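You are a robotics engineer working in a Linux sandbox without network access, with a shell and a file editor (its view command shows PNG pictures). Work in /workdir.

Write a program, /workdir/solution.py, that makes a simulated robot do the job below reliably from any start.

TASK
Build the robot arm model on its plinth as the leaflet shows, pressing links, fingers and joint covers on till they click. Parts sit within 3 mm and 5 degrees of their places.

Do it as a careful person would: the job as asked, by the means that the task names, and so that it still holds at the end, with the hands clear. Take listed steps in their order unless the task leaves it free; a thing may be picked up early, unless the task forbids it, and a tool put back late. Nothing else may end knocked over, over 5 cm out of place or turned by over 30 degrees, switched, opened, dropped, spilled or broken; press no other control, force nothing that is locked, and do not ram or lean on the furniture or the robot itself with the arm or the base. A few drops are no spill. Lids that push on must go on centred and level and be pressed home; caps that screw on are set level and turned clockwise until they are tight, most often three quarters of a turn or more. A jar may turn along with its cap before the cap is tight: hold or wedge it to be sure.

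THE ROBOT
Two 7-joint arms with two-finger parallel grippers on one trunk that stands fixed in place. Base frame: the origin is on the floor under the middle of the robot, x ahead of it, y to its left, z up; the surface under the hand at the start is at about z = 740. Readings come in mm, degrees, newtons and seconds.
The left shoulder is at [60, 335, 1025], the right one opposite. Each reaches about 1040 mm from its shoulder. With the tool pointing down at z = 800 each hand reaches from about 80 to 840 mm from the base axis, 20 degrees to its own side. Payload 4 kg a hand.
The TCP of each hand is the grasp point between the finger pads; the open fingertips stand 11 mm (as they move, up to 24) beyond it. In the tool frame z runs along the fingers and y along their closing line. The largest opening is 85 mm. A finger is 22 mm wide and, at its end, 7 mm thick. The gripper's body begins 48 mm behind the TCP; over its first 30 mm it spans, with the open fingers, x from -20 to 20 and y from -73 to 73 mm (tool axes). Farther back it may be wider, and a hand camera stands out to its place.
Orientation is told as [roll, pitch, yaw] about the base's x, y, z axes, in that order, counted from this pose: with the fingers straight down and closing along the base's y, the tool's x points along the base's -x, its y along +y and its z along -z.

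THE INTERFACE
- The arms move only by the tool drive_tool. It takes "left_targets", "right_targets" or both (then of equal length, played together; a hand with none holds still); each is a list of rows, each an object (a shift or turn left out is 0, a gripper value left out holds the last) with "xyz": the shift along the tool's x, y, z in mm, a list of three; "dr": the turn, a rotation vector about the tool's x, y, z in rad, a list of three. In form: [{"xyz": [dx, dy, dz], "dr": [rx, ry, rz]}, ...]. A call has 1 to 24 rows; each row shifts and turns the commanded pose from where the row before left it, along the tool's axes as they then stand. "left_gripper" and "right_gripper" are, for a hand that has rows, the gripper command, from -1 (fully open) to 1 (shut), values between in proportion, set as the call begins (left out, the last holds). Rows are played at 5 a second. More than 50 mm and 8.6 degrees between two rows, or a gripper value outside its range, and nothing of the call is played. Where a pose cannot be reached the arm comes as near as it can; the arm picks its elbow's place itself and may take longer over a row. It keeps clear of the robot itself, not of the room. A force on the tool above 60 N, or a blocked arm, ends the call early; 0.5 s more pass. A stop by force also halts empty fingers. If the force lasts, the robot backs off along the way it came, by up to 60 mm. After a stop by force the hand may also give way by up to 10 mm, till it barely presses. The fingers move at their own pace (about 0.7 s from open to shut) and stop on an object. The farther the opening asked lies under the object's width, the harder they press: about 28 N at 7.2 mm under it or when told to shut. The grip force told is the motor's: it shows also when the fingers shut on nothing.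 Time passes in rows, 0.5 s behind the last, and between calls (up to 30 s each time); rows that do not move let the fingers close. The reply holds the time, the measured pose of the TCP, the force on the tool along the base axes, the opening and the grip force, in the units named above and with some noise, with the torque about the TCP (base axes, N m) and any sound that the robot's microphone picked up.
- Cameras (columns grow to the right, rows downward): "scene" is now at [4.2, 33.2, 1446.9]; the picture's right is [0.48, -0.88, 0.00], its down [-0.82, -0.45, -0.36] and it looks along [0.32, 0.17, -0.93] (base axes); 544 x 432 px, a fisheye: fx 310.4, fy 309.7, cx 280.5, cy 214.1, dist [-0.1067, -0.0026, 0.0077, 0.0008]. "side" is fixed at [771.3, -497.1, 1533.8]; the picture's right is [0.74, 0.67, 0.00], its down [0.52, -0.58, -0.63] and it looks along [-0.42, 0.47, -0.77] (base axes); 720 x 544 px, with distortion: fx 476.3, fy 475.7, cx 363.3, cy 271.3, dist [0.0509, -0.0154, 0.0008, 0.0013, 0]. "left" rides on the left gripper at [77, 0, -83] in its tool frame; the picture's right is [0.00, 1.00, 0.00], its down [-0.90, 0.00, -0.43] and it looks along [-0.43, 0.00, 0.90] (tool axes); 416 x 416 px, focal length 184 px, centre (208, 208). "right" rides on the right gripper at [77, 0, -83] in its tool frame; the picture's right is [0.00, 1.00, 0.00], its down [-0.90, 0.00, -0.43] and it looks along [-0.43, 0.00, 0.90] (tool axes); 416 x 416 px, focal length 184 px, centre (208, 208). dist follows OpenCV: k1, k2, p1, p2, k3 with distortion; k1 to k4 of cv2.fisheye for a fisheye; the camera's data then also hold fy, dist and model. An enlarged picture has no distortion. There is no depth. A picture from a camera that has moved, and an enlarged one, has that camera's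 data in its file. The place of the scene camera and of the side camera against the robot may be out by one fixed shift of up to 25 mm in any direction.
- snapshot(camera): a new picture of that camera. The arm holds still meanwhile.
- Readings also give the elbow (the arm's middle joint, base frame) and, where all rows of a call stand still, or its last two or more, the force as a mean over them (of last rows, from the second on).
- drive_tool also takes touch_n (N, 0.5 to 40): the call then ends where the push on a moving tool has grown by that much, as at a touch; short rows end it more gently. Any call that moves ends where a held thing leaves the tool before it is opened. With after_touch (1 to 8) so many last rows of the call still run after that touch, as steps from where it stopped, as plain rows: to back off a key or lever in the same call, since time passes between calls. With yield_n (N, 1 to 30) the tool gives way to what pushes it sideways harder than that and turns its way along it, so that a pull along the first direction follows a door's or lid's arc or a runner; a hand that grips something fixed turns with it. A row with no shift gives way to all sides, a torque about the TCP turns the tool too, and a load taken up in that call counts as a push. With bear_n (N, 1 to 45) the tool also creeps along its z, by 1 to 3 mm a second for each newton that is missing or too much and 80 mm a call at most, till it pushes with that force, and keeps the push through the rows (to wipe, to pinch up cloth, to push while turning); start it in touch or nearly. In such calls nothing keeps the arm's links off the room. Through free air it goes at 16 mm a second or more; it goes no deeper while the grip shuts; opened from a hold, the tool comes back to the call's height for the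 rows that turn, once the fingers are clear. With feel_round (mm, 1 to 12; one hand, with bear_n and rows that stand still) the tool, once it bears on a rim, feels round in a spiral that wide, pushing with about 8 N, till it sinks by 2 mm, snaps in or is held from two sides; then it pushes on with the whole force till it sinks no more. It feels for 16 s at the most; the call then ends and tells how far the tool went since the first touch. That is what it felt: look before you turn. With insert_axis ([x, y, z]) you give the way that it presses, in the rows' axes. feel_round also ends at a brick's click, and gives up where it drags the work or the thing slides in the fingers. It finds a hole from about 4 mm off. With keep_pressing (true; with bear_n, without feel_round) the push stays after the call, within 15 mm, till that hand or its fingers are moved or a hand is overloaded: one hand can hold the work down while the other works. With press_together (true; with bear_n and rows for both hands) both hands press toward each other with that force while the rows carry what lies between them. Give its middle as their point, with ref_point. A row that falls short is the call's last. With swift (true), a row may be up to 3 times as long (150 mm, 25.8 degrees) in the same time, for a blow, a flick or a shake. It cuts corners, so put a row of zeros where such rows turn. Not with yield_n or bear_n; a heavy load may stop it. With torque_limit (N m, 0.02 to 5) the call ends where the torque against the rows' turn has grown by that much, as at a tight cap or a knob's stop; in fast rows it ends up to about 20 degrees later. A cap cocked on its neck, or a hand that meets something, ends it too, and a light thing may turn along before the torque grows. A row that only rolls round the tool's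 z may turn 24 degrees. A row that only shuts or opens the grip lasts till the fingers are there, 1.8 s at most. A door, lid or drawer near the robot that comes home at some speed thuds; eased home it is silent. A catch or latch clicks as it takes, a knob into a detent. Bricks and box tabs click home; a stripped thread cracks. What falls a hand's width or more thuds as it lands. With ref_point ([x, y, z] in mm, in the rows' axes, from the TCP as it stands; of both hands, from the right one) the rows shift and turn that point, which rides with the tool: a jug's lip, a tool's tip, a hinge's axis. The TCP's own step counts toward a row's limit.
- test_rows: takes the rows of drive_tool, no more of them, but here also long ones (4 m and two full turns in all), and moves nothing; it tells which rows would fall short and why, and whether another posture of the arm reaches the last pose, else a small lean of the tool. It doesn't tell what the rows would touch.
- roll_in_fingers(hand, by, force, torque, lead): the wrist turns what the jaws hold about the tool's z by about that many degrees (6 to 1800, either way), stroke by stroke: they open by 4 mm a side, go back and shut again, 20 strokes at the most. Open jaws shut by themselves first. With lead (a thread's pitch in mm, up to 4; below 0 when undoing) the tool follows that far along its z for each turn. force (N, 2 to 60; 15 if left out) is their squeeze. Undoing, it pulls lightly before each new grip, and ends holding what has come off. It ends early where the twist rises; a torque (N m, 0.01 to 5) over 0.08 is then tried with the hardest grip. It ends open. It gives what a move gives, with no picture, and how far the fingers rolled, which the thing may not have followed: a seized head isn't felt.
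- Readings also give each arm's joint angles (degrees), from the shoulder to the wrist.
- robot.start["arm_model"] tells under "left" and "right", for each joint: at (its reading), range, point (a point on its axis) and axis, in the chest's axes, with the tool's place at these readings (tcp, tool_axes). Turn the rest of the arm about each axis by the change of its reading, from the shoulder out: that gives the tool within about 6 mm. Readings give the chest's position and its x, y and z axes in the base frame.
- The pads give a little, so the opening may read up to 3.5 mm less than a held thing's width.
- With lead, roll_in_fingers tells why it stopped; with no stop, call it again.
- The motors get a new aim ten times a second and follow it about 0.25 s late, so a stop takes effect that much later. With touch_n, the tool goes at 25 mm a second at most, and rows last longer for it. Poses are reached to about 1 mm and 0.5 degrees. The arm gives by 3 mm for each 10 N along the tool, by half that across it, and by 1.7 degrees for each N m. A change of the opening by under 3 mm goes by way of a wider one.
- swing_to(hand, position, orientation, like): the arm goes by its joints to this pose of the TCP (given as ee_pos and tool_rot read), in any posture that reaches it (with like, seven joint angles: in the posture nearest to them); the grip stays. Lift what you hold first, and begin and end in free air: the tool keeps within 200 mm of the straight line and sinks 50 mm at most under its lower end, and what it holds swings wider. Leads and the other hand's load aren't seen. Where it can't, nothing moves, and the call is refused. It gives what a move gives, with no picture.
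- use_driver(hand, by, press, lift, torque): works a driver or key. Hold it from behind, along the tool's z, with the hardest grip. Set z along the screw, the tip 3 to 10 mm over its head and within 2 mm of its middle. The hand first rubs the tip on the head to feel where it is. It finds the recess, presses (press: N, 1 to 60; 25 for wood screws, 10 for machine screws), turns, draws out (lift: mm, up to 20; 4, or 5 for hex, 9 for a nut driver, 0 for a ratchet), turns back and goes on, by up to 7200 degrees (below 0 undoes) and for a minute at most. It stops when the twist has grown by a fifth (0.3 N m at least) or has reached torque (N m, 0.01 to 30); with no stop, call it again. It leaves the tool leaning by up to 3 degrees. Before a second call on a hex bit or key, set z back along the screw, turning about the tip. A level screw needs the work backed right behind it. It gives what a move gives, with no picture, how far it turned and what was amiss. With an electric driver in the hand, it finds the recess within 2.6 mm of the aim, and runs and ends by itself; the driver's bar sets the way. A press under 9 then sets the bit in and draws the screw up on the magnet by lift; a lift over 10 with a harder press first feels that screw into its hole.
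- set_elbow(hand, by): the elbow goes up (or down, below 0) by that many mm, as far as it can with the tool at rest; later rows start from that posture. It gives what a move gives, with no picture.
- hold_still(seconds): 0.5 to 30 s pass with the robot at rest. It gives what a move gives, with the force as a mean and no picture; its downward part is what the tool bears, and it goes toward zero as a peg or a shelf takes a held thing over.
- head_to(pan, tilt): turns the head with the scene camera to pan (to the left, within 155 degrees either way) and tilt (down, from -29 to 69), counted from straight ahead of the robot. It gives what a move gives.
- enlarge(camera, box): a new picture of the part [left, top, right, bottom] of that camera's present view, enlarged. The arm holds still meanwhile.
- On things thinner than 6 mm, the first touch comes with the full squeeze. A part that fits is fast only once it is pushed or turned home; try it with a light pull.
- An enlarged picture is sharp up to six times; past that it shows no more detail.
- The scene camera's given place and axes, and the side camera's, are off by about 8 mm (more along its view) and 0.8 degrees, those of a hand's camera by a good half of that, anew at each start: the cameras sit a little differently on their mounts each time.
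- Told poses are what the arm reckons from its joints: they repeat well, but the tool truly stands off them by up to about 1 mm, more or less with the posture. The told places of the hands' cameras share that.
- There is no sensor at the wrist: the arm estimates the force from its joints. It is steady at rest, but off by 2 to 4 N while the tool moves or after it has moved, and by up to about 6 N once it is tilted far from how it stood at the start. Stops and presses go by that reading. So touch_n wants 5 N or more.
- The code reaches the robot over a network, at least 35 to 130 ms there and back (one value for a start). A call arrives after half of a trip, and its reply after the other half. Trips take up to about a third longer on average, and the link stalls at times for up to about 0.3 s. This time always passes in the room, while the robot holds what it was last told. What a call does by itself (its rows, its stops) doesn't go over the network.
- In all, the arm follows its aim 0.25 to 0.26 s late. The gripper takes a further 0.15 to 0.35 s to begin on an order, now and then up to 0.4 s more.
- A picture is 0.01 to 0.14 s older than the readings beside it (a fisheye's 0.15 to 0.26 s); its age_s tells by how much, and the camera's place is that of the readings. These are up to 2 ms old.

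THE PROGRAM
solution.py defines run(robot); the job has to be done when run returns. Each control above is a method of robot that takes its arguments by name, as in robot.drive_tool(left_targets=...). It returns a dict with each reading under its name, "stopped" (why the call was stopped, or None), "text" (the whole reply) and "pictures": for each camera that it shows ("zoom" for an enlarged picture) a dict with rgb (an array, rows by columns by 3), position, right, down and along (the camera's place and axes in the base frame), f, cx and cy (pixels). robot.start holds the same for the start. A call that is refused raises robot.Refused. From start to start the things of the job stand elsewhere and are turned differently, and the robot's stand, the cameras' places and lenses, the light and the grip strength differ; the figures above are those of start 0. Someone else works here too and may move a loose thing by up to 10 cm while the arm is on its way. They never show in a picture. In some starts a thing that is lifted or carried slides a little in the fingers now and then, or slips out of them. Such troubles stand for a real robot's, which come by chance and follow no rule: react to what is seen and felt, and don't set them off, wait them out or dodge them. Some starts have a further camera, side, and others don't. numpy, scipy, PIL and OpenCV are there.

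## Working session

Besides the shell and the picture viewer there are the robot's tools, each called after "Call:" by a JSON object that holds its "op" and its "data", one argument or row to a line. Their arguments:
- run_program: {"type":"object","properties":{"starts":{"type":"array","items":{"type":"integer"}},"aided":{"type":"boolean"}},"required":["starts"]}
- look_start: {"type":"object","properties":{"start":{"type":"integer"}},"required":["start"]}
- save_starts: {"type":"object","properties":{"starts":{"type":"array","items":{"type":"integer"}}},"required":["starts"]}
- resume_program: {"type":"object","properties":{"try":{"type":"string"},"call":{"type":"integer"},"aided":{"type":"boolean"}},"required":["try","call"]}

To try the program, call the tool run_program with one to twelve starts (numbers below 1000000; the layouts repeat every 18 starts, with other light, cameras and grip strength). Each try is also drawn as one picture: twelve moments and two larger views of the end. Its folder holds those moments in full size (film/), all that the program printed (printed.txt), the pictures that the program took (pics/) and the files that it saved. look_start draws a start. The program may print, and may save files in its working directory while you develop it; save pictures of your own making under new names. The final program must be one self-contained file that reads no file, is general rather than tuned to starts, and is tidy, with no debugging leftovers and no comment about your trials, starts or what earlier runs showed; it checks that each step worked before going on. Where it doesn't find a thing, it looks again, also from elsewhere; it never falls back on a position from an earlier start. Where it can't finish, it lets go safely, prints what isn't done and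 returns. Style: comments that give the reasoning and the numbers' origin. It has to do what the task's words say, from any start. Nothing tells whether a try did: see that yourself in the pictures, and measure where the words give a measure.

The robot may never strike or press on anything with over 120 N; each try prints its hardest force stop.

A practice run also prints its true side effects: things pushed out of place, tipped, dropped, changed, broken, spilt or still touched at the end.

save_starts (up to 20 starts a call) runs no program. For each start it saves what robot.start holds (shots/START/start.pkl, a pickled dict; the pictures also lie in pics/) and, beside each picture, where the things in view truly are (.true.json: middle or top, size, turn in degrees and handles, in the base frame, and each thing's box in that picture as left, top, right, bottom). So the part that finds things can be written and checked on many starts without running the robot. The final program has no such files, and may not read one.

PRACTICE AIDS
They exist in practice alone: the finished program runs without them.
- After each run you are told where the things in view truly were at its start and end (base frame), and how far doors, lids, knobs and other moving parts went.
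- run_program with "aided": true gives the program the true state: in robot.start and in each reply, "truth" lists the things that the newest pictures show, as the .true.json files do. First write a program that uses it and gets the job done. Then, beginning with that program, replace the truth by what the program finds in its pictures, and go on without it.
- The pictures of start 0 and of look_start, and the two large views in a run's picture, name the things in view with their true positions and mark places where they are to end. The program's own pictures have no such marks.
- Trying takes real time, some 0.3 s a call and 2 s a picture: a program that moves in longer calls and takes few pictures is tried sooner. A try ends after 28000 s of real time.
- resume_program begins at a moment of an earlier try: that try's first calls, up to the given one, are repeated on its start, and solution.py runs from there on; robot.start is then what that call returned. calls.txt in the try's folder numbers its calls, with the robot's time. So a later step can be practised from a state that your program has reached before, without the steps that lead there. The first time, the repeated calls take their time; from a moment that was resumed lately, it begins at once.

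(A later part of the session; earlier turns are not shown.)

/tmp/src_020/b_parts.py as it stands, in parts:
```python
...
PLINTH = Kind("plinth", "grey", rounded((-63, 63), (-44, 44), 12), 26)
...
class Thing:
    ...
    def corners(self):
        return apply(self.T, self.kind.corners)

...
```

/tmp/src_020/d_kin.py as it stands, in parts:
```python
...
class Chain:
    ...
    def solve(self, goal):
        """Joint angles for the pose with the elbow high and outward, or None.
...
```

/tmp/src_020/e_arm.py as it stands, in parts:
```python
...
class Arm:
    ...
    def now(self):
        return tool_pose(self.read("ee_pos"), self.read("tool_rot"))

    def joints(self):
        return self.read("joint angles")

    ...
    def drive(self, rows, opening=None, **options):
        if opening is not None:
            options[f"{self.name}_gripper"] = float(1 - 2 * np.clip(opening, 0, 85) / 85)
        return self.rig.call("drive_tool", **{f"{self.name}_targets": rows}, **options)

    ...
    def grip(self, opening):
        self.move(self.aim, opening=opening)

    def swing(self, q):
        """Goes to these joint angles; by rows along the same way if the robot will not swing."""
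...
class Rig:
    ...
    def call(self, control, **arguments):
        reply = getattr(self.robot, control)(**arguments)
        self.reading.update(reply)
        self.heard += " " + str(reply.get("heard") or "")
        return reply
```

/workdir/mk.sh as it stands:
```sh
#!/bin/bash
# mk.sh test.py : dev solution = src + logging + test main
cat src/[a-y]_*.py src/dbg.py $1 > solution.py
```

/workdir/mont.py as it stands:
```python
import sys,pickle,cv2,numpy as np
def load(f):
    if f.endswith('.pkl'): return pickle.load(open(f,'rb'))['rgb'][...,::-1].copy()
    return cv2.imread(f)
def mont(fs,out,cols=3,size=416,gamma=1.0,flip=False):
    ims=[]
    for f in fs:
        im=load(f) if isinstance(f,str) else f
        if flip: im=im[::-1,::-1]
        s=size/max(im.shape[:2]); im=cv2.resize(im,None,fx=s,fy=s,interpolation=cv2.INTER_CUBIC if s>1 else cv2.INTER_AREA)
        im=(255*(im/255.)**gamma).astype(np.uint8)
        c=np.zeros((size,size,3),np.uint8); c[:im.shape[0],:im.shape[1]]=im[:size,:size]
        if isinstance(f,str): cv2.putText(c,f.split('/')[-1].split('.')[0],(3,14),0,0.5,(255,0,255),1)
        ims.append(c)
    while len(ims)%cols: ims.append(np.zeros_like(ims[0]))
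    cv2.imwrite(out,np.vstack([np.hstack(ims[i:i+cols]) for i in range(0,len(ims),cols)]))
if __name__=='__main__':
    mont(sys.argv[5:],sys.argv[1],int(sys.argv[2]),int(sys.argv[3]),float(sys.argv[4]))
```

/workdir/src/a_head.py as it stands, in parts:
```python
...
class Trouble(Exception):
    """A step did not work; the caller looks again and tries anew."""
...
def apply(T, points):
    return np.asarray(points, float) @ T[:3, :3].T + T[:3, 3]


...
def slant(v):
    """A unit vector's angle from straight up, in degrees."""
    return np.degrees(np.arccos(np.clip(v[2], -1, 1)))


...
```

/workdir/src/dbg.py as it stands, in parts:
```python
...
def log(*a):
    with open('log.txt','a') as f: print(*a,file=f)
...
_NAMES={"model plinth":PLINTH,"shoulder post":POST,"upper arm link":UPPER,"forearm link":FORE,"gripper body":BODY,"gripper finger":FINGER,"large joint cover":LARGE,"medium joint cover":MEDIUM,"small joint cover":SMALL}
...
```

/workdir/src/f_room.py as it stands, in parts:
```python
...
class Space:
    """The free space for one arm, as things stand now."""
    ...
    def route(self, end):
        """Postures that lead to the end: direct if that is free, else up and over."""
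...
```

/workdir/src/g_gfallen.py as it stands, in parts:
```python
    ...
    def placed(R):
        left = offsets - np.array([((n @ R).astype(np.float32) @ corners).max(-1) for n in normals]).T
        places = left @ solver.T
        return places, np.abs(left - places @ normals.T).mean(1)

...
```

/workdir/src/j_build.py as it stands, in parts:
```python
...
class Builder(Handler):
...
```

```bash
cd /workdir && cat > tmp/x.py <<'EOF'
_run=run
_binit=Builder.__init__
def _b2(self,robot):
    global B; B=self; _binit(self,robot)
Builder.__init__=_b2
_work=Builder.work
def _w2(self):
    import traceback
    try: _work(self)
    except Trouble as t: log('TROUBLE',len(self.room.built),t); raise
    except Exception: log('CRASH',traceback.format_exc()); raise
Builder.work=_w2
_print=print
def print(*a,**k):
    if k or not str(a[0]).startswith('Starting'): _print(*a,**k)
def verdict():
    B.rig.call('snapshot',camera='scene'); tr=B.rig.truth
    if not tr: return
    out=[]
    for s in B.room.built:
        t=B.room.placed(s); c=apply(t.T,(t.kind.corners.min(0)+t.kind.corners.max(0))/2)
        out.append(round(float(min([np.linalg.norm(c-x['centre']) for x in tr if _NAMES.get(x['name']) is s.kind],default=-1)),1))
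    log('VERDICT',out)
def run(robot):
    _run(robot); verdict()
EOF
cat > tmp/drop.py <<'EOF'
_rng=[None]; _dropped=collections.Counter()
def _drop(arm,why):
    _dropped[len(B.room.built)]+=1
    log('DROP',why,arm.load.kind.name,arm.now()[:3,3],'tilt',round(slant((arm.now()@arm.load.T)[:3,2])))
    arm.grip(min(85,arm.hold.width+14)); arm.drive([{'xyz':[0,0,-55]},{},{},{}],swift=True); arm.aim=arm.now(); arm.grip(0)
    raise Trouble('dev drop')
def _roll(arm,p):
    if _rng[0] is None: _rng[0]=np.random.default_rng(SEED+int(abs(arm.rig.robot.start['left_ee_pos'][0])*10))
    return arm.load and arm.load.kind is not PLINTH and not _dropped[len(B.room.built)] and _rng[0].random()<p
_travel=Space.travel
def _t2(self,goal,q=None):
    arm=self.arm
    if slant(-goal[:3,2])>70 and _roll(arm,P1):
        q=self.chain.solve(goal) if q is None else q
        way=np.array([arm.joints(),*self.route(q)]); L=np.r_[0,np.cumsum(np.abs(np.diff(way,axis=0)).max(1))]; u=_rng[0].uniform(.35,.97)*L[-1]
        for k in way[1:][L[1:]<u]: arm.swing(k)
        arm.swing(np.array([np.interp(u,L,c) for c in way.T])); _drop(arm,'route')
    _travel(self,goal,q)
Space.travel=_t2
_measure=Builder.measure
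def _m2(self,step,order):
    if _roll(self.presser,P2): _drop(self.presser,'look')
    _measure(self,step,order)
Builder.measure=_m2
SEED,P1,P2=1,.5,.25
EOF
./mk.sh "tmp/x.py tmp/drop.py" && python -c "import solution"
```

```text
(no output)
```

Call:
{"op": "run_program", "data": {
  "starts": [3,11,13,14,16,17],
  "aided": true
}}

```text
start 3: the program ran to its end; ended at 6388 s after 2901 calls; force stops 0; side effects: none; picture: runs/021_start3/film.png
truly, at the start (base frame, mm): model plinth middle [404.0, 156.0, 753.0], turned -7.0 degrees; shoulder post middle [554.0, 282.0, 755.0], turned 106.0 degrees; upper arm link middle [402.0, 315.0, 753.0], turned -108.0 degrees; forearm link middle [589.0, 115.0, 752.0], turned -23.0 degrees; gripper body middle [331.0, -24.0, 751.0], turned 166.0 degrees; gripper finger middle [687.0, -317.0, 746.0], turned 57.0 degrees; gripper finger middle [601.0, -21.0, 746.0], turned -161.0 degrees; large joint cover middle [448.0, -150.0, 746.0], turned 110.0 degrees; medium joint cover middle [532.0, -213.0, 746.0], turned -158.0 degrees; small joint cover middle [451.0, -364.0, 746.0], turned 112.0 degrees; robot model leaflet middle [809.0, 39.0, 873.0], turned -96.0 degrees
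truly, at the end (base frame, mm): model plinth middle [500.0, -28.0, 753.0], turned -165.0 degrees; shoulder post middle [452.0, -7.0, 795.0], turned -99.0 degrees; upper arm link middle [388.0, 13.0, 771.0], turned -99.0 degrees; forearm link middle [328.0, -13.0, 760.0], turned -98.0 degrees; gripper body middle [322.0, -71.0, 759.0], turned -98.0 degrees; gripper finger middle [357.0, -94.0, 756.0], turned -98.0 degrees; gripper finger middle [362.0, -62.0, 749.0], turned -99.0 degrees; large joint cover middle [448.0, -150.0, 746.0], turned 110.0 degrees; medium joint cover middle [532.0, -213.0, 746.0], turned -158.0 degrees; small joint cover middle [307.0, -71.0, 750.0], turned 150.0 degrees; orange t-shirt middle [503.0, -566.0, 756.0], its own corners (two of the hem, then the upper outer ends) [[363.0, -657.0, 742.0], [474.0, -529.0, 741.0], [523.0, -534.0, 745.0], [305.0, -587.0, 749.0]], the middle of its top edge [492.0, -460.0, 743.0], 33% lying open
Not done: small cover, medium cover, large cover

start 11: the program ran to its end; ended at 1819 s after 934 calls; force stops 0; side effects: model hand on the floor; picture: runs/021_start11/film.png
truly, at the start (base frame, mm): model plinth middle [415.0, 56.0, 753.0], turned -102.0 degrees; shoulder post middle [340.0, 204.0, 755.0], turned -112.0 degrees; upper arm link middle [297.0, 326.0, 753.0], turned 94.0 degrees; forearm link middle [516.0, 289.0, 752.0], turned -120.0 degrees; gripper body middle [278.0, 46.0, 751.0], turned 50.0 degrees; gripper finger middle [407.0, -137.0, 746.0], turned -113.0 degrees; gripper finger middle [528.0, -105.0, 746.0], turned 50.0 degrees; large joint cover middle [260.0, -109.0, 746.0], turned -177.0 degrees; medium joint cover middle [550.0, 94.0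, 746.0], turned 95.0 degrees; small joint cover middle [532.0, -253.0, 746.0], turned -66.0 degrees; robot model leaflet middle [773.0, 113.0, 873.0], turned -92.0 degrees
truly, at the end (base frame, mm): model plinth middle [441.0, 9.0, 753.0], turned 172.0 degrees; shoulder post middle [457.0, -12.0, 795.0], turned 172.0 degrees; upper arm link middle [475.0, 5.0, 862.0], turned 172.0 degrees; forearm link middle [445.0, 26.0, 918.0], turned 172.0 degrees; gripper body middle [298.0, -90.0, 11.0], turned 14.0 degrees; gripper finger middle [407.0, -137.0, 746.0], turned -113.0 degrees; gripper finger middle [528.0, -105.0, 746.0], turned 50.0 degrees; large joint cover middle [260.0, -109.0, 746.0], turned -177.0 degrees; medium joint cover middle [550.0, 94.0, 746.0], turned 95.0 degrees; small joint cover middle [532.0, -253.0, 746.0], turned -66.0 degrees; orange t-shirt middle [453.0, -466.0, 756.0], its own corners (two of the hem, then the upper outer ends) [[313.0, -557.0, 742.0], [424.0, -429.0, 741.0], [473.0, -434.0, 745.0], [255.0, -487.0, 749.0]], the middle of its top edge [442.0, -360.0, 743.0], 33% lying open
Not done: gripper body, inner finger, outer finger, small cover, medium cover, large cover

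start 13: the program ran to its end; ended at 2106 s after 1085 calls; force stops 1, the hardest at 60 N; side effects: none; picture: runs/021_start13/film.png
truly, at the start (base frame, mm): model plinth middle [494.0, -7.0, 753.0], turned -98.0 degrees; shoulder post middle [323.0, 33.0, 755.0], turned 4.0 degrees; upper arm link middle [362.0, 249.0, 753.0], turned 86.0 degrees; forearm link middle [561.0, 242.0, 752.0], turned 99.0 degrees; gripper body middle [357.0, -252.0, 751.0], turned -48.0 degrees; gripper finger middle [612.0, -355.0, 746.0], turned 123.0 degrees; gripper finger middle [642.0, -146.0, 746.0], turned 12.0 degrees; large joint cover middle [609.0, 114.0, 746.0], turned 96.0 degrees; medium joint cover middle [471.0, -151.0, 746.0], turned 125.0 degrees; small joint cover middle [398.0, -144.0, 746.0], turned 16.0 degrees; robot model leaflet middle [839.0, 2.0, 873.0], turned -89.0 degrees; orange t-shirt middle [503.0, -566.0, 756.0], its own corners (two of the hem, then the upper outer ends) [[363.0, -657.0, 742.0], [475.0, -529.0, 741.0], [524.0, -534.0, 745.0], [306.0, -587.0, 749.0]], the middle of its top edge [492.0, -460.0, 743.0], 33% lying open
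truly, at the end (base frame, mm): model plinth middle [454.0, -341.0, 753.0], turned -141.0 degrees; shoulder post middle [480.0, -345.0, 795.0], turned -141.0 degrees; upper arm link middle [480.0, -320.0, 862.0], turned -141.0 degrees; forearm link middle [444.0, -328.0, 917.0], turned -141.0 degrees; gripper body middle [358.0, -263.0, 751.0], turned -64.0 degrees; gripper finger middle [612.0, -355.0, 746.0], turned 123.0 degrees; gripper finger middle [642.0, -146.0, 746.0], turned 12.0 degrees; large joint cover middle [609.0, 114.0, 746.0], turned 96.0 degrees; medium joint cover middle [458.0, -171.0, 746.0], turned 167.0 degrees; small joint cover middle [434.0, -218.0, 746.0], turned 90.0 degrees; orange t-shirt middle [503.0, -566.0, 756.0], its own corners (two of the hem, then the upper outer ends) [[363.0, -657.0, 742.0], [475.0, -529.0, 741.0], [524.0, -534.0, 745.0], [306.0, -587.0, 749.0]], the middle of its top edge [492.0, -460.0, 743.0], 33% lying open
Not done: forearm, gripper body, inner finger, outer finger, small cover, medium cover, large cover

start 14: the program ran to its end; ended at 1663 s after 924 calls; force stops 0; side effects: model cover small on the floor; picture: runs/021_start14/film.png
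truly, at the start (base frame, mm): model plinth middle [496.0, -186.0, 753.0], turned -166.0 degrees; shoulder post middle [486.0, 44.0, 755.0], turned -76.0 degrees; upper arm link middle [321.0, 209.0, 753.0], turned 0.0 degrees; forearm link middle [594.0, 161.0, 752.0], turned -84.0 degrees; gripper body middle [615.0, 31.0, 751.0], turned -117.0 degrees; gripper finger middle [565.0, -342.0, 746.0], turned 91.0 degrees; gripper finger middle [495.0, -419.0, 746.0], turned 97.0 degrees; large joint cover middle [639.0, -329.0, 746.0], turned 151.0 degrees; medium joint cover middle [326.0, -318.0, 746.0], turned -57.0 degrees; small joint cover middle [439.0, -310.0, 746.0], turned -124.0 degrees; orange t-shirt middle [503.0, -616.0, 756.0], its own corners (two of the hem, then the upper outer ends) [[363.0, -707.0, 742.0], [475.0, -579.0, 741.0], [524.0, -584.0, 745.0], [306.0, -637.0, 749.0]], the middle of its top edge [492.0, -510.0, 743.0], 33% lying open
truly, at the end (base frame, mm): model plinth middle [540.0, -71.0, 753.0], turned -180.0 degrees; shoulder post middle [559.0, -90.0, 795.0], turned -180.0 degrees; upper arm link middle [574.0, -70.0, 862.0], turned -180.0 degrees; forearm link middle [541.0, -54.0, 918.0], turned -180.0 degrees; gripper body middle [485.0, -40.0, 915.0], turned -180.0 degrees; gripper finger middle [503.0, -32.0, 877.0], turned -180.0 degrees; gripper finger middle [468.0, -32.0, 877.0], turned -180.0 degrees; large joint cover middle [639.0, -329.0, 746.0], turned 151.0 degrees; medium joint cover middle [326.0, -318.0, 746.0], turned -57.0 degrees; small joint cover middle [583.0, -343.0, 13.0], turned -9.0 degrees; orange t-shirt middle [503.0, -616.0, 756.0], its own corners (two of the hem, then the upper outer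 ends) [[363.0, -707.0, 742.0], [475.0, -579.0, 741.0], [524.0, -584.0, 745.0], [306.0, -637.0, 749.0]], the middle of its top edge [492.0, -510.0, 743.0], 33% lying open
Not done: small cover, medium cover, large cover

start 16: the program ran to its end; ended at 2100 s after 1158 calls; force stops 0; side effects: none; picture: runs/021_start16/film.png
truly, at the start (base frame, mm): model plinth middle [585.0, -13.0, 753.0], turned 62.0 degrees; shoulder post middle [346.0, -34.0, 755.0], turned -157.0 degrees; upper arm link middle [376.0, 320.0, 753.0], turned 126.0 degrees; forearm link middle [551.0, 209.0, 752.0], turned -116.0 degrees; gripper body middle [527.0, -209.0, 751.0], turned -11.0 degrees; gripper finger middle [575.0, -326.0, 746.0], turned -1.0 degrees; gripper finger middle [364.0, -242.0, 746.0], turned 154.0 degrees; large joint cover middle [345.0, 143.0, 746.0], turned 162.0 degrees; medium joint cover middle [456.0, 104.0, 746.0], turned -40.0 degrees; small joint cover middle [682.0, -180.0, 746.0], turned 54.0 degrees; orange t-shirt middle [503.0, -516.0, 756.0], its own corners (two of the hem, then the upper outer ends) [[363.0, -607.0, 742.0], [475.0, -479.0, 741.0], [524.0, -484.0, 745.0], [306.0, -537.0, 749.0]], the middle of its top edge [492.0, -410.0, 743.0], 33% lying open; robot model leaflet middle [830.0, -63.0, 873.0], turned -87.0 degrees
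truly, at the end (base frame, mm): model plinth middle [520.0, -10.0, 753.0], turned 180.0 degrees; shoulder post middle [538.0, -29.0, 795.0], turned 180.0 degrees; upper arm link middle [554.0, -10.0, 861.0], turned 180.0 degrees; forearm link middle [522.0, 7.0, 918.0], turned 180.0 degrees; gripper body middle [466.0, 21.0, 915.0], turned 180.0 degrees; gripper finger middle [449.0, 29.0, 877.0], turned 180.0 degrees; gripper finger middle [483.0, 28.0, 877.0], turned 180.0 degrees; large joint cover middle [342.0, 145.0, 746.0], turned 164.0 degrees; medium joint cover middle [456.0, 104.0, 746.0], turned -40.0 degrees; small joint cover middle [466.0, 30.0, 930.0], turned 180.0 degrees; orange t-shirt middle [503.0, -516.0, 756.0], its own corners (two of the hem, then the upper outer ends) [[363.0, -607.0, 742.0], [475.0, -479.0, 741.0], [524.0, -484.0, 745.0], [306.0, -537.0, 749.0]], the middle of its top edge [492.0, -410.0, 743.0], 33% lying open
Not done: small cover, medium cover, large cover

start 17: the program ran to its end; ended at 1911 s after 994 calls; force stops 0; side effects: none; picture: runs/021_start17/film.png
truly, at the start (base frame, mm): model plinth middle [414.0, 42.0, 753.0], turned -92.0 degrees; shoulder post middle [276.0, 105.0, 755.0], turned -126.0 degrees; upper arm link middle [308.0, 326.0, 753.0], turned -97.0 degrees; forearm link middle [526.0, 233.0, 752.0], turned 66.0 degrees; gripper body middle [601.0, -264.0, 751.0], turned 143.0 degrees; gripper finger middle [518.0, -15.0, 746.0], turned 34.0 degrees; gripper finger middle [536.0, 75.0, 746.0], turned 134.0 degrees; large joint cover middle [415.0, 211.0, 746.0], turned -11.0 degrees; medium joint cover middle [377.0, -278.0, 746.0], turned 169.0 degrees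; small joint cover middle [490.0, -115.0, 746.0], turned 47.0 degrees; robot model leaflet middle [742.0, 81.0, 873.0], turned -96.0 degrees; orange t-shirt middle [453.0, -516.0, 756.0], its own corners (two of the hem, then the upper outer ends) [[313.0, -607.0, 742.0], [425.0, -479.0, 741.0], [474.0, -484.0, 745.0], [256.0, -537.0, 749.0]], the middle of its top edge [442.0, -410.0, 743.0], 33% lying open
truly, at the end (base frame, mm): model plinth middle [500.0, -30.0, 753.0], turned -180.0 degrees; shoulder post middle [518.0, -49.0, 795.0], turned -180.0 degrees; upper arm link middle [533.0, -29.0, 862.0], turned -180.0 degrees; forearm link middle [500.0, -13.0, 918.0], turned -180.0 degrees; gripper body middle [444.0, 0.0, 915.0], turned -180.0 degrees; gripper finger middle [427.0, 8.0, 877.0], turned -180.0 degrees; gripper finger middle [461.0, 8.0, 877.0], turned -180.0 degrees; large joint cover middle [415.0, 211.0, 746.0], turned -11.0 degrees; medium joint cover middle [377.0, -278.0, 746.0], turned 169.0 degrees; small joint cover middle [444.0, 9.0, 929.0], turned 180.0 degrees; orange t-shirt middle [453.0, -516.0, 756.0], its own corners (two of the hem, then the upper outer ends) [[313.0, -607.0, 742.0], [425.0, -479.0, 741.0], [474.0, -484.0, 745.0], [256.0, -537.0, 749.0]], the middle of its top edge [442.0, -410.0, 743.0], 33% lying open
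Not done: small cover, medium cover, large cover
```

```bash
cd /workdir; for s in 16 17; do echo == $s; grep -v '^   #' runs/021_start$s/log.txt | grep -v '^IDENT\|^CAL\|^SURV\|^BEAR\|^LOAD\|^MODEL\|^LOOK\|^PRESS' | sed 's/np.float64//; s/array//' | cut -c1-165 | head -62; done
```

```text
== 16
SITE [520.  -10.  739.7] 180.0
SLIDE right 0 0 21 21
STEP shoulder post
DROP route shoulder post [362.3  -9.7 820.7] tilt 48
TROUBLE 0 dev drop
STRAYS green 0 [[318.0, -22.0]]
EXAMINE [317.69 -21.99 751.7 ] 4 ('shoulder post', 0, ([320.99, -16.22, 749.56]), 'low', (-0.2), 'TRUTH d [-0.   0.8  0.1] yaw -171.0 tilt 0') 
SITE [519.72  -9.38 739.7 ] 179.87362506489387
STEP shoulder post
HOME shoulder post 0.65 0.3 0.1
STEP upper arm
DROP route upper arm [425.9 220.7 816.6] tilt 40
TROUBLE 1 dev drop
STRAYS blue 0 [[395.0, 179.0]]
EXAMINE [395.44 178.73 751.7 ] 4 ('upper arm', 10, ([394.47, 175.1 , 753.52]), 'low', (-0.2), 'TRUTH d [ 0.3 -0.  -0.6] yaw 136.0 tilt 10') 
CARRY upper arm left Grip w 45 lean 10 0 tilt 10 0 [394.47 175.1  753.52] -> [445.  250.  747.7]
STEP upper arm
HOME upper arm 0.93 0.1 0.1
STEP forearm
DROP route forearm [568.7 112.9 932.4] tilt 72
TROUBLE 2 dev drop
STRAYS green 0 [[623.0, -46.0], [564.0, 61.0]]
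EXAMINE [563.91  61.49 751.7 ] 4 ('forearm', 18, ([549.06,  61.94, 767.32]), 'low', (0.3), 'TRUTH d [-2.9 -0.7 -0.4] yaw 99.0 tilt 18') 
CARRY forearm left Grip w 33 lean 18 0 tilt 18 0 [549.06  61.94 767.32] -> [595.  125.  746.7]
STEP forearm
HOME forearm 0.78 0.4 1.6
STEP gripper body
CARRY gripper body right Hold w 61 lean 0 0 tilt 0 0 [ 524.33 -211.01  746.83] -> [ 520.  -200.   746.7]
DROP route gripper body [483.7 -42.7 987.9] tilt 65
TROUBLE 3 dev drop
STRAYS blue 0 [[505.0, -151.0]]
EXAMINE [ 505.16 -150.53  751.7 ] 4 ('gripper body', 0, ([ 507.35, -151.76,  746.66]), 'low', (-0.2), 'TRUTH d [-0.6  1.2 -0.3] yaw 165.0 tilt 0') 
STEP gripper body
HOME gripper body 0.95 0.5 0.9
STEP inner finger
DROP route finger [363.3  43.  881.8] tilt 87
TROUBLE 4 dev drop
STRAYS orange 0 [[493.0, 28.0], [400.0, 46.0]]
EXAMINE [399.74  45.58 751.7 ] 4 ('finger', 92, ([404.83,  46.75, 745.94]), 'low', (-0.8), 'TRUTH d [-0.2  0.7 -1.1] yaw -102.0 tilt 90') 
CARRY finger left Grip w 53 lean 45 23 tilt 92 25 [404.83  46.75 745.94] -> [346.62  52.97 748.64]
EXAMINE [346.36  53.09 751.7 ] 4 ('finger', 1, ([344.8 ,  50.31, 745.14]), 'low', (-0.7), 'TRUTH d [-0.2  0.3 -0.9] yaw -116.0 tilt 0') 
STEP inner finger
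CARRY finger right Hold w 18 lean 0 0 tilt 0 0 [344.81  50.37 745.7 ] -> [345.   50.  745.7]
HOME inner finger 0.97 1.1 0.3
STEP outer finger
CARRY finger right Hold w 18 lean 0 0 tilt 0 0 [ 572.64 -327.45  745.65] -> [ 520.  -225.   745.7]
DROP route finger [399.4 131.8 906.9] tilt 35
TROUBLE 5 dev drop
STRAYS orange 0 [[496.0, 29.0], [393.0, 142.0]]
EXAMINE [392.9  141.55 751.7 ] 4 ('finger', 1, ([398.37, 140.86, 745.24]), 'low', (-0.6), 'TRUTH d [ 0.4  0.9 -0.8] yaw -14.0 tilt 0') 
STEP outer finger
HOME outer finger 0.98 0.7 0.4
STEP small cover
CARRY small cover right Hold w 26 lean 0 0 tilt 0 0 [ 681.81 -180.32  745.22] -> [ 570.  -150.   745.2]
DROP route small cover [ 423.6  132.8 1044.9] tilt 92
TROUBLE 6 dev drop
STRAYS grey 0 [[948.0, -331.0], [640.0, -484.0], [641.0, -469.0], [592.0, -439.0], [552.0, -535.0], [513.0, -444.0], [512.0, -408.0], [490.0, -411.0], [419.0, -440.0
EXAMINE [395.04  35.22 751.7 ] 4 ('small cover', 178, ([400.95,  38.3 , 745.2 ]), 'low', (-0.3), 'TRUTH d [-0.   1.3  0.2] yaw -6.0 tilt 180') 
CARRY small cover left Grip w 26 lean 46 56 tilt 178 76 [400.95  38.3  745.2 ] -> [370.54  65.18 756.79]
EXAMINE [370.33  65.25 751.7 ] 4 ('small cover', 90, ([370.36,  67.76, 751.95]), 'low', (-0.8), 'TRUTH d [ 0.4  0.8 -1.1] yaw -2.0 tilt 90') 
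CARRY small cover left Grip w 26 lean 54 11 tilt 90 25 [370.36  67.76 751.95] -> [345.15  53.54 749.88]
EXAMINE [344.81  54.02 751.7 ] 4 ('small cover', 1, ([344.93,  53.1 , 744.46]), 'low', (-1.0), 'TRUTH d [-0.1  0.1 -1.5] yaw 4.0 tilt 0') 
== 17
SITE [500.   -30.   740.03] 180.0
CARRY finger left Hold w 18 lean 0 0 tilt 0 0 [517.49 -16.02 745.81] -> [ 395.   -150.    746.03]
CARRY finger left Hold w 18 lean 0 0 tilt 0 0 [535.94  74.07 745.79] -> [570.   125.   746.03]
SLIDE left 0 0 16 16
STEP shoulder post
HOME shoulder post 0.64 0.1 0.2
STEP upper arm
HOME upper arm 0.87 0.3 0.9
STEP forearm
DROP route forearm [528.   99.8 901. ] tilt 54
TROUBLE 2 dev drop
STRAYS green 0 [[601.0, -73.0], [526.0, 51.0]]
EXAMINE [526.34  51.19 752.03] 4 ('forearm', 19, ([514.76,  55.33, 763.4 ]), 'low', (-0.3), 'TRUTH d [-0.2  0.8 -0.3] yaw 127.0 tilt 18') 
CARRY forearm left Grip w 33 lean 19 0 tilt 19 0 [514.76  55.33 763.4 ] -> [420.   100.   747.03]
STEP forearm
HOME forearm 0.72 0.5 1.8
STEP gripper body
CARRY gripper body right Hold w 61 lean 0 0 tilt 0 0 [ 599.49 -264.68  746.55] -> [ 495.   -225.    747.03]
HOME gripper body 0.94 0.7 0.4
STEP inner finger
HOME inner finger 0.98 0.3 0.4
STEP outer finger
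DROP route finger [380.5 -40.4 983.5] tilt 55
TROUBLE 5 dev drop
STRAYS orange 0 [[479.0, 8.0], [349.0, -113.0]]
EXAMINE [478.76   7.65 778.03] 4 None []
EXAMINE [ 348.84 -112.67  752.03] 4 ('finger', 90, ([ 350.83, -112.41,  745.87]), 'low', (-1.1), 'TRUTH d [-0.2  0.6 -1.1] yaw -94.0 tilt 90') 
CARRY finger left Grip w 53 lean 43 23 tilt 90 25 [ 350.83 -112.41  745.87] -> [ 319.92 -103.38  748.98]
TROUBLE 5 no free way for the left arm
STRAYS orange 0 [[479.0, 8.0], [320.0, -97.0]]
EXAMINE [320.22 -96.92 752.03] 4 ('finger', 1, ([318.85, -97.7 , 745.11]), 'low', (-1.1), 'TRUTH d [-0.2  1.3 -0.9] yaw -93.0 tilt 0') 
STEP outer finger
HOME outer finger 0.99 0.3 0.2
STEP small cover
CARRY small cover right Hold w 26 lean 20 20 tilt 0 0 [ 488.69 -114.65  745.5 ] -> [ 495.   -150.    745.53]
HOME small cover 0.39 10.0 9.5
TROUBLE 6 the small cover is not in its place
STRAYS grey 0 [[904.0, -585.0], [587.0, -483.0], [540.0, -438.0], [499.0, -533.0], [460.0, -440.0], [459.0, -408.0], [439.0, -409.0], [368.0, -437.0], [205.0, -666.0
EXAMINE [ 459.22 -407.53  752.03] 0 None []
EXAMINE [ 438.84 -408.84  752.03] 0 None []
EXAMINE [ 459.89 -439.97  752.03] 0 None []
EXAMINE [ 367.86 -436.69  752.03] 2 None []
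EXAMINE [ 540.06 -437.72  752.03] 4 None []
EXAMINE [ 586.82 -482.81  752.03] 0 None []
STRAYS grey 1 [[539.0, -2.0], [540.0, -58.0], [463.0, -3.0], [464.0, -59.0]]
EXAMINE [463.4   -2.81 778.03] 4 None []
EXAMINE [463.64 -58.77 778.03] 4 None []
EXAMINE [539.4   -2.45 778.03] 2 ('small cover', 137, ([516.18,  24.86, 779.51]), 'low', (27.0), 'TRUTH d [  72.2   15.9 -149.5] yaw 180.0 tilt 92') 
CARRY small cover left Grip w 26 lean 59 33 tilt 137 45 [516.18  24.86 779.51] -> [527.7  100.13 753.96]
TROUBLE 6 the fingers missed the small cover
STRAYS grey 0 [[905.0, -587.0], [898.0, -176.0], [540.0, -438.0], [498.0, -533.0], [460.0, -440.0], [460.0, -407.0], [439.0, -409.0], [368.0, -437.0], [305.0, -468.0
EXAMINE [ 898.09 -176.46  752.03] 2 None []
EXAMINE [ 459.66 -407.12  752.03] 0 None []
EXAMINE [ 438.97 -408.91  752.03] 0 None []
EXAMINE [ 540.16 -437.72  752.03] 4 None []
EXAMINE [ 459.93 -439.54  752.03] 0 None []
EXAMINE [ 367.75 -436.83  752.03] 2 None []
STRAYS grey 1 [[539.0, -2.0], [540.0, -58.0], [463.0, -3.0], [464.0, -59.0]]
EXAMINE [539.4   -2.45 778.03] 2 ('small cover', 43, ([545.69,  -2.86, 778.51]), 'low', (26.1), 'TRUTH d [ 101.7  -11.9 -150.5] yaw 180.0 tilt 92') 
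CARRY small cover left Grip w 26 lean 43 0 tilt 43 0 [545.69  -2.86 778.51] -> [545.   100.   745.53]
TROUBLE 6 the fingers missed the small cover
STRAYS grey 0 [[908.0, -589.0], [540.0, -437.0], [499.0, -533.0], [460.0, -440.0], [460.0, -408.0], [439.0, -409.0], [370.0, -433.0], [343.0, -469.0], [308.0, -467.0
```

```bash
cd /workdir && cat > tmp/hl.sh <<'EOF'
#!/bin/bash
# hl.sh run [from-pattern] [n]: high-level log
grep -v '^   #' runs/$1/log.txt | grep -v '^IDENT\|^CAL\|^SURV\|^BEAR\|^LOAD\|^MODEL\|^LOOK\|^PRESS' | sed 's/np.float64//g; s/array//g; s/\.0\b//g; s/  */ /g' | awk -v p="${2:-.}" '$0~p{f=1} f' | cut -c1-150 | head -${3:-40}
EOF
chmod +x tmp/hl.sh; for s in 3 11 13 14; do echo == $s; tmp/hl.sh 021_start$s . 400 | grep -v '^STRAYS\|^STEP\|^HOME.* 0\.[6-9]\|dev drop' | head -34; done; grep -h '^HOME.*cover' runs/021*/log.txt
```

```text
== 3
SITE [500. -30. 739.7] 180
CARRY forearm right Hold w 37 lean 0 0 tilt 0 0 [590.36 114.75 747.28] -> [595. 125. 746.7]
SLIDE left 0 0 30 30
DROP look shoulder post [435.4 118.7 848.4] tilt 90
EXAMINE [408.54 47.76 751.7 ] 4 ('shoulder post', 0, ([407.31, 48.35, 749.23]), 'low', (-0.6), 'TRUTH d [ 0.3 -0.6 -0.3] yaw 155 tilt 0') 
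SITE [502.1 -30.77 739.7 ] 179.84962751465497
CARRY shoulder post left Hold w 20 lean 0 0 tilt 0 0 [407.35 48.35 749.7 ] -> [395. 100. 749.7]
DROP route forearm [549.9 61.6 946.8] tilt 80
EXAMINE [437.02 32.32 751.7 ] 4 ('forearm', 90, ([430.67, 33.67, 756.41]), 'low', (0.2), 'TRUTH d [ 1.8 0.3 -0.6] yaw 15 tilt 90') 
CARRY forearm left Grip w 14 lean 47 45 tilt 90 45 [430.67 33.67 756.41] -> [414.05 135.81 785.09]
EXAMINE [414.47 136.09 751.7 ] 4 ('forearm', 90, ([418.01, 136.53, 755.68]), 'low', (-0.5), 'TRUTH d [ 0.1 -1.3 -1.3] yaw 66 tilt 90') 
CARRY forearm left Grip w 14 lean 2 45 tilt 90 45 [418.01 136.53 755.68] -> [428.54 155.55 756.78]
 REFUSED swing_to it found no way there; nothing moved
EXAMINE [428.84 155.72 751.7 ] 4 ('forearm', 0, ([429.89, 157.4 , 746.08]), 'low', (-0.8), 'TRUTH d [-0.1 -0.6 -1.4] yaw 111 tilt 0') 
CARRY gripper body right Hold w 61 lean 0 0 tilt 0 0 [332.4 -24.71 746.46] -> [345. -75. 746.7]
DROP route gripper body [ 438. 40.2 1043.6] tilt 91
EXAMINE [454.72 33.44 751.7 ] 4 ('gripper body', 138, ([443.9 , 37.6 , 764.87]), 'low', (0.2), 'TRUTH d [ 2. -0.1 -0.1] yaw 180 tilt 139') 
CARRY gripper body left Grip w 54 lean 18 21 tilt 138 135 [443.9 37.6 764.87] -> [395.16 43.03 765.7 ]
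EXAMINE [395.02 42.9 751.7 ] 4 ('gripper body', 177, ([395.18, 2.03, 753.12]), 'low', (-1.6), 'TRUTH d [ 0.2 -1.2 -0.9] yaw 175 tilt 177') 
CARRY gripper body right Grip w 61 lean 48 50 tilt 177 82 [395.18 2.03 753.12] -> [375.05 22.29 767.31]
 REFUSED swing_to it found no way there; nothing moved
EXAMINE [375.83 23.07 751.7 ] 4 ('gripper body', 90, ([376.45, 11.22, 760.11]), 'low', (-0.4), 'TRUTH d [ 0.3 -0.7 -0.9] yaw -104 tilt 90') 
CARRY gripper body right Grip w 61 lean 19 45 tilt 90 45 [376.45 11.22 760.11] -> [348.01 62.5 763.24]
EXAMINE [347.72 63.25 751.7 ] 4 ('gripper body', 0, ([350.09, 49.49, 746.26]), 'low', (-0.5), 'TRUTH d [ 0.1 -0.5 -0.7] yaw -104 tilt 0') 
CARRY finger left Grip w 53 lean 18 18 tilt 0 0 [603.69 -21.05 745.68] -> [620. 75. 745.7]
DROP route finger [428.9 68.2 877.7] tilt 89
EXAMINE [478.07 9.03 777.7 ] 4 None [('gripper finger', [397, 1, 747], 90)]
EXAMINE [395.89 -1.18 751.7 ] 4 ('finger', 90, ([396.89, -0.68, 745.9 ]), 'low', (-0.7), 'TRUTH d [-0.1 -1.7 -1.1] yaw -124 tilt 90') 
CARRY finger right Grip w 53 lean 31 35 tilt 90 25 [396.89 -0.68 745.9 ] -> [345.68 -3.31 748.64]
TROUBLE 4 right arm: stopped (right hand): the held thing left the tool; the commanded pose is now the measured one
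EXAMINE [274.16 -32.65 751.7 ] 4 ('finger', 179, ([274.03, -34.15, 745.68]), 'low', (-0.1), 'TRUTH d [ 1. -0.2 -0.3] yaw 146 tilt 180') 
CARRY finger left Grip w 18 lean 54 56 tilt 179 70 [274.03 -34.15 745.68] -> [357.95 -5.9 771.16]
EXAMINE [357.58 -6.16 751.7 ] 4 ('finger', 1, ([346.49, -23.91, 744.77]), 'low', (-1), 'TRUTH d [ 0.5 0.1 -1.2] yaw 146 tilt 0') 
CARRY finger right Hold w 18 lean 0 0 tilt 0 0 [ 692.33 -318.23 745.71] -> [ 595. -150. 745.7]
== 11
SITE [440. 10. 739.61] 172
SLIDE left 0 0 16 16
CARRY upper arm left Hold w 48 lean 0 0 tilt 0 0 [296.55 324.35 747.39] -> [345. 325. 747.61]
TROUBLE 1 left arm: stopped in row 4 (left hand): the held thing left the tool; the commanded pose is now the measured one
EXAMINE [345.8 326.72 751.61] 4 ('upper arm', 0, ([344.47, 325.95, 747.1 ]), 'low', (-0.6), 'TRUTH d [ 0.5 -1. -0.9] yaw 139 tilt 0') 
TROUBLE 2 left arm: stopped in row 3 (left hand): the held thing left the tool; the commanded pose is now the measured one
EXAMINE [517.27 292.38 751.61] 4 ('forearm', 0, ([516.99, 291.87, 745.76]), 'low', (-0.9), 'TRUTH d [-0. -1.1 -1.7] yaw -119 tilt 0') 
DROP route gripper body [220.1 77.8 915.4] tilt 56
TROUBLE 3 the gripper body is not to be seen
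TROUBLE 3 the gripper body is not to be seen
TROUBLE 3 the gripper body is not to be seen
TROUBLE 3 the gripper body is not to be seen
TROUBLE 3 the gripper body is not to be seen
TROUBLE 3 the gripper body is not to be seen
TROUBLE 3 the gripper body is not to be seen
VERDICT [1.6, 1.7, 1.2]
== 13
SITE [520. -10. 740.32] 180
SLIDE left 0 0 15 15
CARRY shoulder post left Hold w 52 lean 0 0 tilt 0 0 [322.89 34.48 750.36] -> [370. 75. 750.32]
TROUBLE 0 left arm: stopped (left hand): the held thing left the tool; the commanded pose is now the measured one
EXAMINE [408.83 21.16 752.32] 4 ('shoulder post', 1, ([407.11, 19.59, 748.44]), 'low', (-2.3), 'TRUTH d [ 0.2 0.6 -1.1] yaw -33 tilt 0') 
SITE [519.56 -10.92 740.32] -179.6631504737018
CARRY shoulder post right Hold w 20 lean 0 0 tilt 0 0 [407. 19.57 750.32] -> [370. 75. 750.32]
DROP route forearm [564.2 84. 946.1] tilt 79
EXAMINE [451.85 158.31 752.32] 4 ('forearm', 1, ([453.56, 161.02, 745.5 ]), 'low', (-2.5), 'TRUTH d [-0.4 4.1 -2. ] yaw 0 tilt 0') 
TROUBLE 2 the forearm is not in its place
EXAMINE [642.42 4.63 752.32] 4 None []
EXAMINE [477.75 23.6 778.32] 4 None []
EXAMINE [502.88 -92.79 752.32] 4 None []
EXAMINE [ 559.72 -102.19 752.32] 4 None []
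EXAMINE [580.6 -71.71 752.32] 4 None []
EXAMINE [ 504.65 -124.77 752.32] 4 None []
EXAMINE [ 440.49 -130.62 752.32] 4 None []
EXAMINE [ 509.83 -219.18 752.32] 4 None []
TROUBLE 2 right arm: stopped (right hand): the force on the tool passed its limit at 60 N (the readings are from after the stop); the commanded pose i
EXAMINE [ 598.57 -478.92 752.32] 4 None []
EXAMINE [ 476.09 -340.1 778.32] 4 None []
TROUBLE 2 the forearm is not to be seen
EXAMINE [ 599.31 -485.75 752.32] 4 None []
EXAMINE [ 476.35 -355.73 778.32] 4 None []
TROUBLE 2 the forearm is not to be seen
EXAMINE [ 628.69 -367.87 752.32] 4 None []
EXAMINE [ 549.78 -466.13 752.32] 2 None []
EXAMINE [ 538.01 -353.23 752.32] 4 None []
TROUBLE 2 the forearm is not to be seen
EXAMINE [ 628.54 -367.84 752.32] 4 None []
EXAMINE [ 549.82 -466.16 752.32] 2 None []
EXAMINE [ 538.4 -353.56 752.32] 4 None []
TROUBLE 2 the forearm is not to be seen
EXAMINE [ 628.31 -367.78 752.32] 4 None []
== 14
SITE [540. -70. 739.86] 180
SLIDE right 0 0 12 12
TROUBLE 0 the fingers missed the shoulder post
EXAMINE [482.69 127.5 751.86] 4 ('shoulder post', 0, ([482.76, 127.41, 749.38]), 'low', (-0.7), 'TRUTH d [-0.2 -0.6 -0.1] yaw -76 tilt 0') 
SITE [540. -70.46 739.86] -179.9528701896266
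DROP route shoulder post [421.5 65.3 823.1] tilt 65
EXAMINE [399.03 5.04 751.86] 4 ('shoulder post', 0, ([398.63, 7.07, 749.23]), 'low', (-0.7), 'TRUTH d [-0.4 0.1 -0.3] yaw -158 tilt 0') 
SITE [540. -70.46 739.86] -179.9528701896266
CARRY upper arm right Hold w 45 lean 0 0 tilt 0 0 [318.49 207.31 746.72] -> [370. 175. 747.86]
DROP route upper arm [440.9 31.7 826.7] tilt 61
EXAMINE [483.19 20.85 751.86] 4 ('upper arm', 1, ([486.16, 20.27, 747.34]), 'low', (-0.8), 'TRUTH d [-0.9 0.3 -0.7] yaw -105 tilt 0') 
CARRY upper arm right Hold w 17 lean 0 0 tilt 0 0 [486.16 20.16 747.86] -> [470. 75. 747.86]
DROP route forearm [588.9 54. 933.3] tilt 74
EXAMINE [585.64 -7.22 751.86] 4 None [('forearm link', [572, 2, 772], 19)]
EXAMINE [ 645.48 -114. 751.86] 3 None []
EXAMINE [543.61 44.87 751.86] 4 ('forearm', 19, ([571.89, 0.22, 767.66]), 'low', (-0.1), 'TRUTH d [-0.2 -0.3 -0.1] yaw 109 tilt 19') 
CARRY forearm left Grip w 40 lean 19 0 tilt 19 0 [571.89 0.22 767.66] -> [495. 125. 747.45]
CARRY finger right Hold w 18 lean 0 0 tilt 0 0 [ 565.09 -341.04 745.65] -> [ 520. -225. 745.86]
DROP look finger [450. 29.2 888. ] tilt 92
EXAMINE [514.88 -33.42 777.86] 4 None []
EXAMINE [400.61 -78.95 751.86] 4 ('finger', 0, ([404.74, -77.34, 745.82]), 'low', (-0.1), 'TRUTH d [-0.3 -0.3 -0.2] yaw 121 tilt 0') 
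CARRY finger right Hold w 18 lean 0 0 tilt 0 0 [ 496.04 -418.58 745.6 ] -> [ 495. -250. 745.86]
CARRY small cover right Hold w 26 lean 0 0 tilt 0 0 [ 440.03 -310.22 745.34] -> [ 420. -275. 745.36]
DROP route small cover [241. -82.9 874. ] tilt 70
EXAMINE [ 424.64 -532.97 751.86] 4 None []
EXAMINE [ 494.33 -507.43 751.86] 0 None []
EXAMINE [ 514.93 -506.59 751.86] 0 None []
EXAMINE [ 381.06 -561.08 751.86] 4 None []
EXAMINE [ 343.84 -585.97 751.86] 4 None []
EXAMINE [ 514.77 -538.49 751.86] 0 None []
EXAMINE [503.53 -42.94 777.86] 4 None []
EXAMINE [503.54 -98.9 777.86] 4 ('small cover', 98, ([ 541.92, -100.19, 778. ]), 'low', (24.6), 'TRUTH d [-41.1 242.8 765. ] yaw -9 tilt 90') 
TROUBLE 6 the small cover cannot be picked up
TROUBLE 6 the small cover cannot be picked up
HOME small cover 0.38 11.6 2.2
HOME small cover 0.39 10.0 9.5
HOME small cover 0.43 12.3 1.8
```

```bash
cd /workdir && grep -A26 '^HOME small' runs/021_start17/log.txt | grep -v '^   #' | cut -c1-150; ls runs/021_start17/v*home* runs/021_start16/v*home*jpg | tail -4
```

```text
HOME small cover 0.39 10.0 9.5
PRESS -3.5 short 3.3 push 0.6 [] side [-0.48 -0.23 -3.34]
PRESS -1.0 short 1.1 push 0.4 [] side [ 0.33 -0.43 -1.11]
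PRESS 0.5 short 0.0 push 1.2 [] side [ 0.3  -0.23 -0.01]
PRESS 2.0 short -1.4 push 3.2 [] side [ 0.34 -0.52  1.39]
PRESS 3.5 short -2.2 push 4.5 [] side [ 0.41 -0.62  2.19]
PRESS 5.0 short -2.9 push 6.0 [] side [ 0.59 -0.32  2.9 ]
PRESS 6.5 short -3.5 push 6.9 [] side [ 0.86 -0.62  3.51]
PRESS 8.0 short -4.3 push 8.6 [] side [ 0.84 -0.62  4.31]
runs/021_start17/v030_home_586.jpg
runs/021_start17/v030_home_586.pkl
runs/021_start17/v035_home_649.jpg
runs/021_start17/v035_home_649.pkl
```

```bash
cd /workdir && python mont.py tmp/a.png 3 420 1 runs/021_start17/v035_home_649.jpg $(ls runs/021_start16/v*home*jpg | tail -1) $(ls runs/021_start3/v*home*jpg | tail -1) $(ls runs/021_start17/v*model*jpg | tail -1) $(ls runs/021_start13/v*model*jpg | tail -2) ; grep -B32 -m1 'TROUBLE 2 the forearm is not in' runs/021_start13/log.txt | grep -v '^   #' | cut -c1-170; grep -B100 -m1 'TROUBLE 2 the forearm is not in' runs/021_start13/log.txt | grep -v '^   #' | head -22 | cut -c1-170
```

```text
PRESS -5.0 short 5.1 push 0.4 [] side [-0.74  0.54 -5.08]
PRESS -1.0 short 1.2 push 1.3 [] side [-0.62  0.73 -1.18]
PRESS 0.5 short 0.3 push 0.9 [] side [-0.83  0.83 -0.29]
PRESS 2.0 short -1.7 push 0.8 [] side [-0.59  0.76  1.72]
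PRESS 3.5 short -2.6 push 1.4 [] side [-0.68  0.79  2.62]
PRESS 5.0 short -3.3 push 3.3 [] side [-1.05  0.64  3.33]
PRESS 6.5 short -4.4 push 5.0 [] side [-1.    0.5   4.43]
PRESS 8.0 short -5.1 push 4.6 [] side [-1.28  0.37  5.14]
PRESS 9.5 short -5.9 push 5.8 [] side [-1.31  0.09  5.86]
PRESS 11.0 short -6.7 push 7.6 [] side [-2.08 -0.13  6.67]
PRESS 12.5 short -7.3 push 10.0 [] side [-1.96 -0.18  7.27]
TROUBLE 2 the forearm is not in its place
STRAYS green 0 [[452.0, 158.0]]
IDENT [(0.69, 'forea', 1), (0.69, 'forea', 1), (0.67, 'forea', 1), (0.66, 'forea', 1), (0.6, 'forea', 179)]
EXAMINE [451.85 158.31 752.32] 4 ('forearm', 1, array([453.56, 161.02, 745.5 ]), 'low', np.float64(-2.5), 'TRUTH d [-0.4  4.1 -2. ] yaw 0.0 tilt 0') 
STEP forearm
LOOK forearm 22 [453.49 157.7  747.32] 0.1 moved 7.6 TRUTH d [-0.5  0.7 -0.2] yaw 0.0 tilt 0
LOAD forearm 0.78 [0.7  0.31 0.04] [-0.01 -0.99  0.27] TRUTH d [-0.4 -1.5 -0.8] yaw -179.0 tilt 92
LOAD forearm 0.78 [ 0.54  0.04 -0.02] [ 0.13 -0.17 -0.31] TRUTH d [-0.1 -0.6  0.1] yaw -179.0 tilt 92
MODEL 4 0.87 [521.72 -11.63 738.16] [2.76 0.83] 178.62 TRUTH d [ 0.5  0.5 -1.4] yaw -180.0 tilt 92
PRESS -5.0 short 4.7 push 2.0 [] side [ 0.44 -0.23 -4.71]
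PRESS -1.0 short 1.8 push 4.7 [] side [ 0.17 -0.55 -1.81]
PRESS 0.5 short 0.4 push 4.2 [] side [ 0.08 -0.39 -0.41]
PRESS 2.0 short -1.2 push 4.7 ['snap'] side [-0.17 -0.56  1.18]
MODEL 1 0.61 [520.32 -14.37 737.11] [2.44 0.49] -179.21 TRUTH d [-0.5 -1.3 -1.5] yaw -180.0 tilt 92
HOME forearm 0.81 3.8 4.4
PRESS -5.0 short 5.1 push 0.4 [] side [-0.74  0.54 -5.08]
PRESS -1.0 short 1.2 push 1.3 [] side [-0.62  0.73 -1.18]
PRESS 0.5 short 0.3 push 0.9 [] side [-0.83  0.83 -0.29]
PRESS 2.0 short -1.7 push 0.8 [] side [-0.59  0.76  1.72]
PRESS 3.5 short -2.6 push 1.4 [] side [-0.68  0.79  2.62]
PRESS 5.0 short -3.3 push 3.3 [] side [-1.05  0.64  3.33]
PRESS 6.5 short -4.4 push 5.0 [] side [-1.    0.5   4.43]
PRESS 8.0 short -5.1 push 4.6 [] side [-1.28  0.37  5.14]
```

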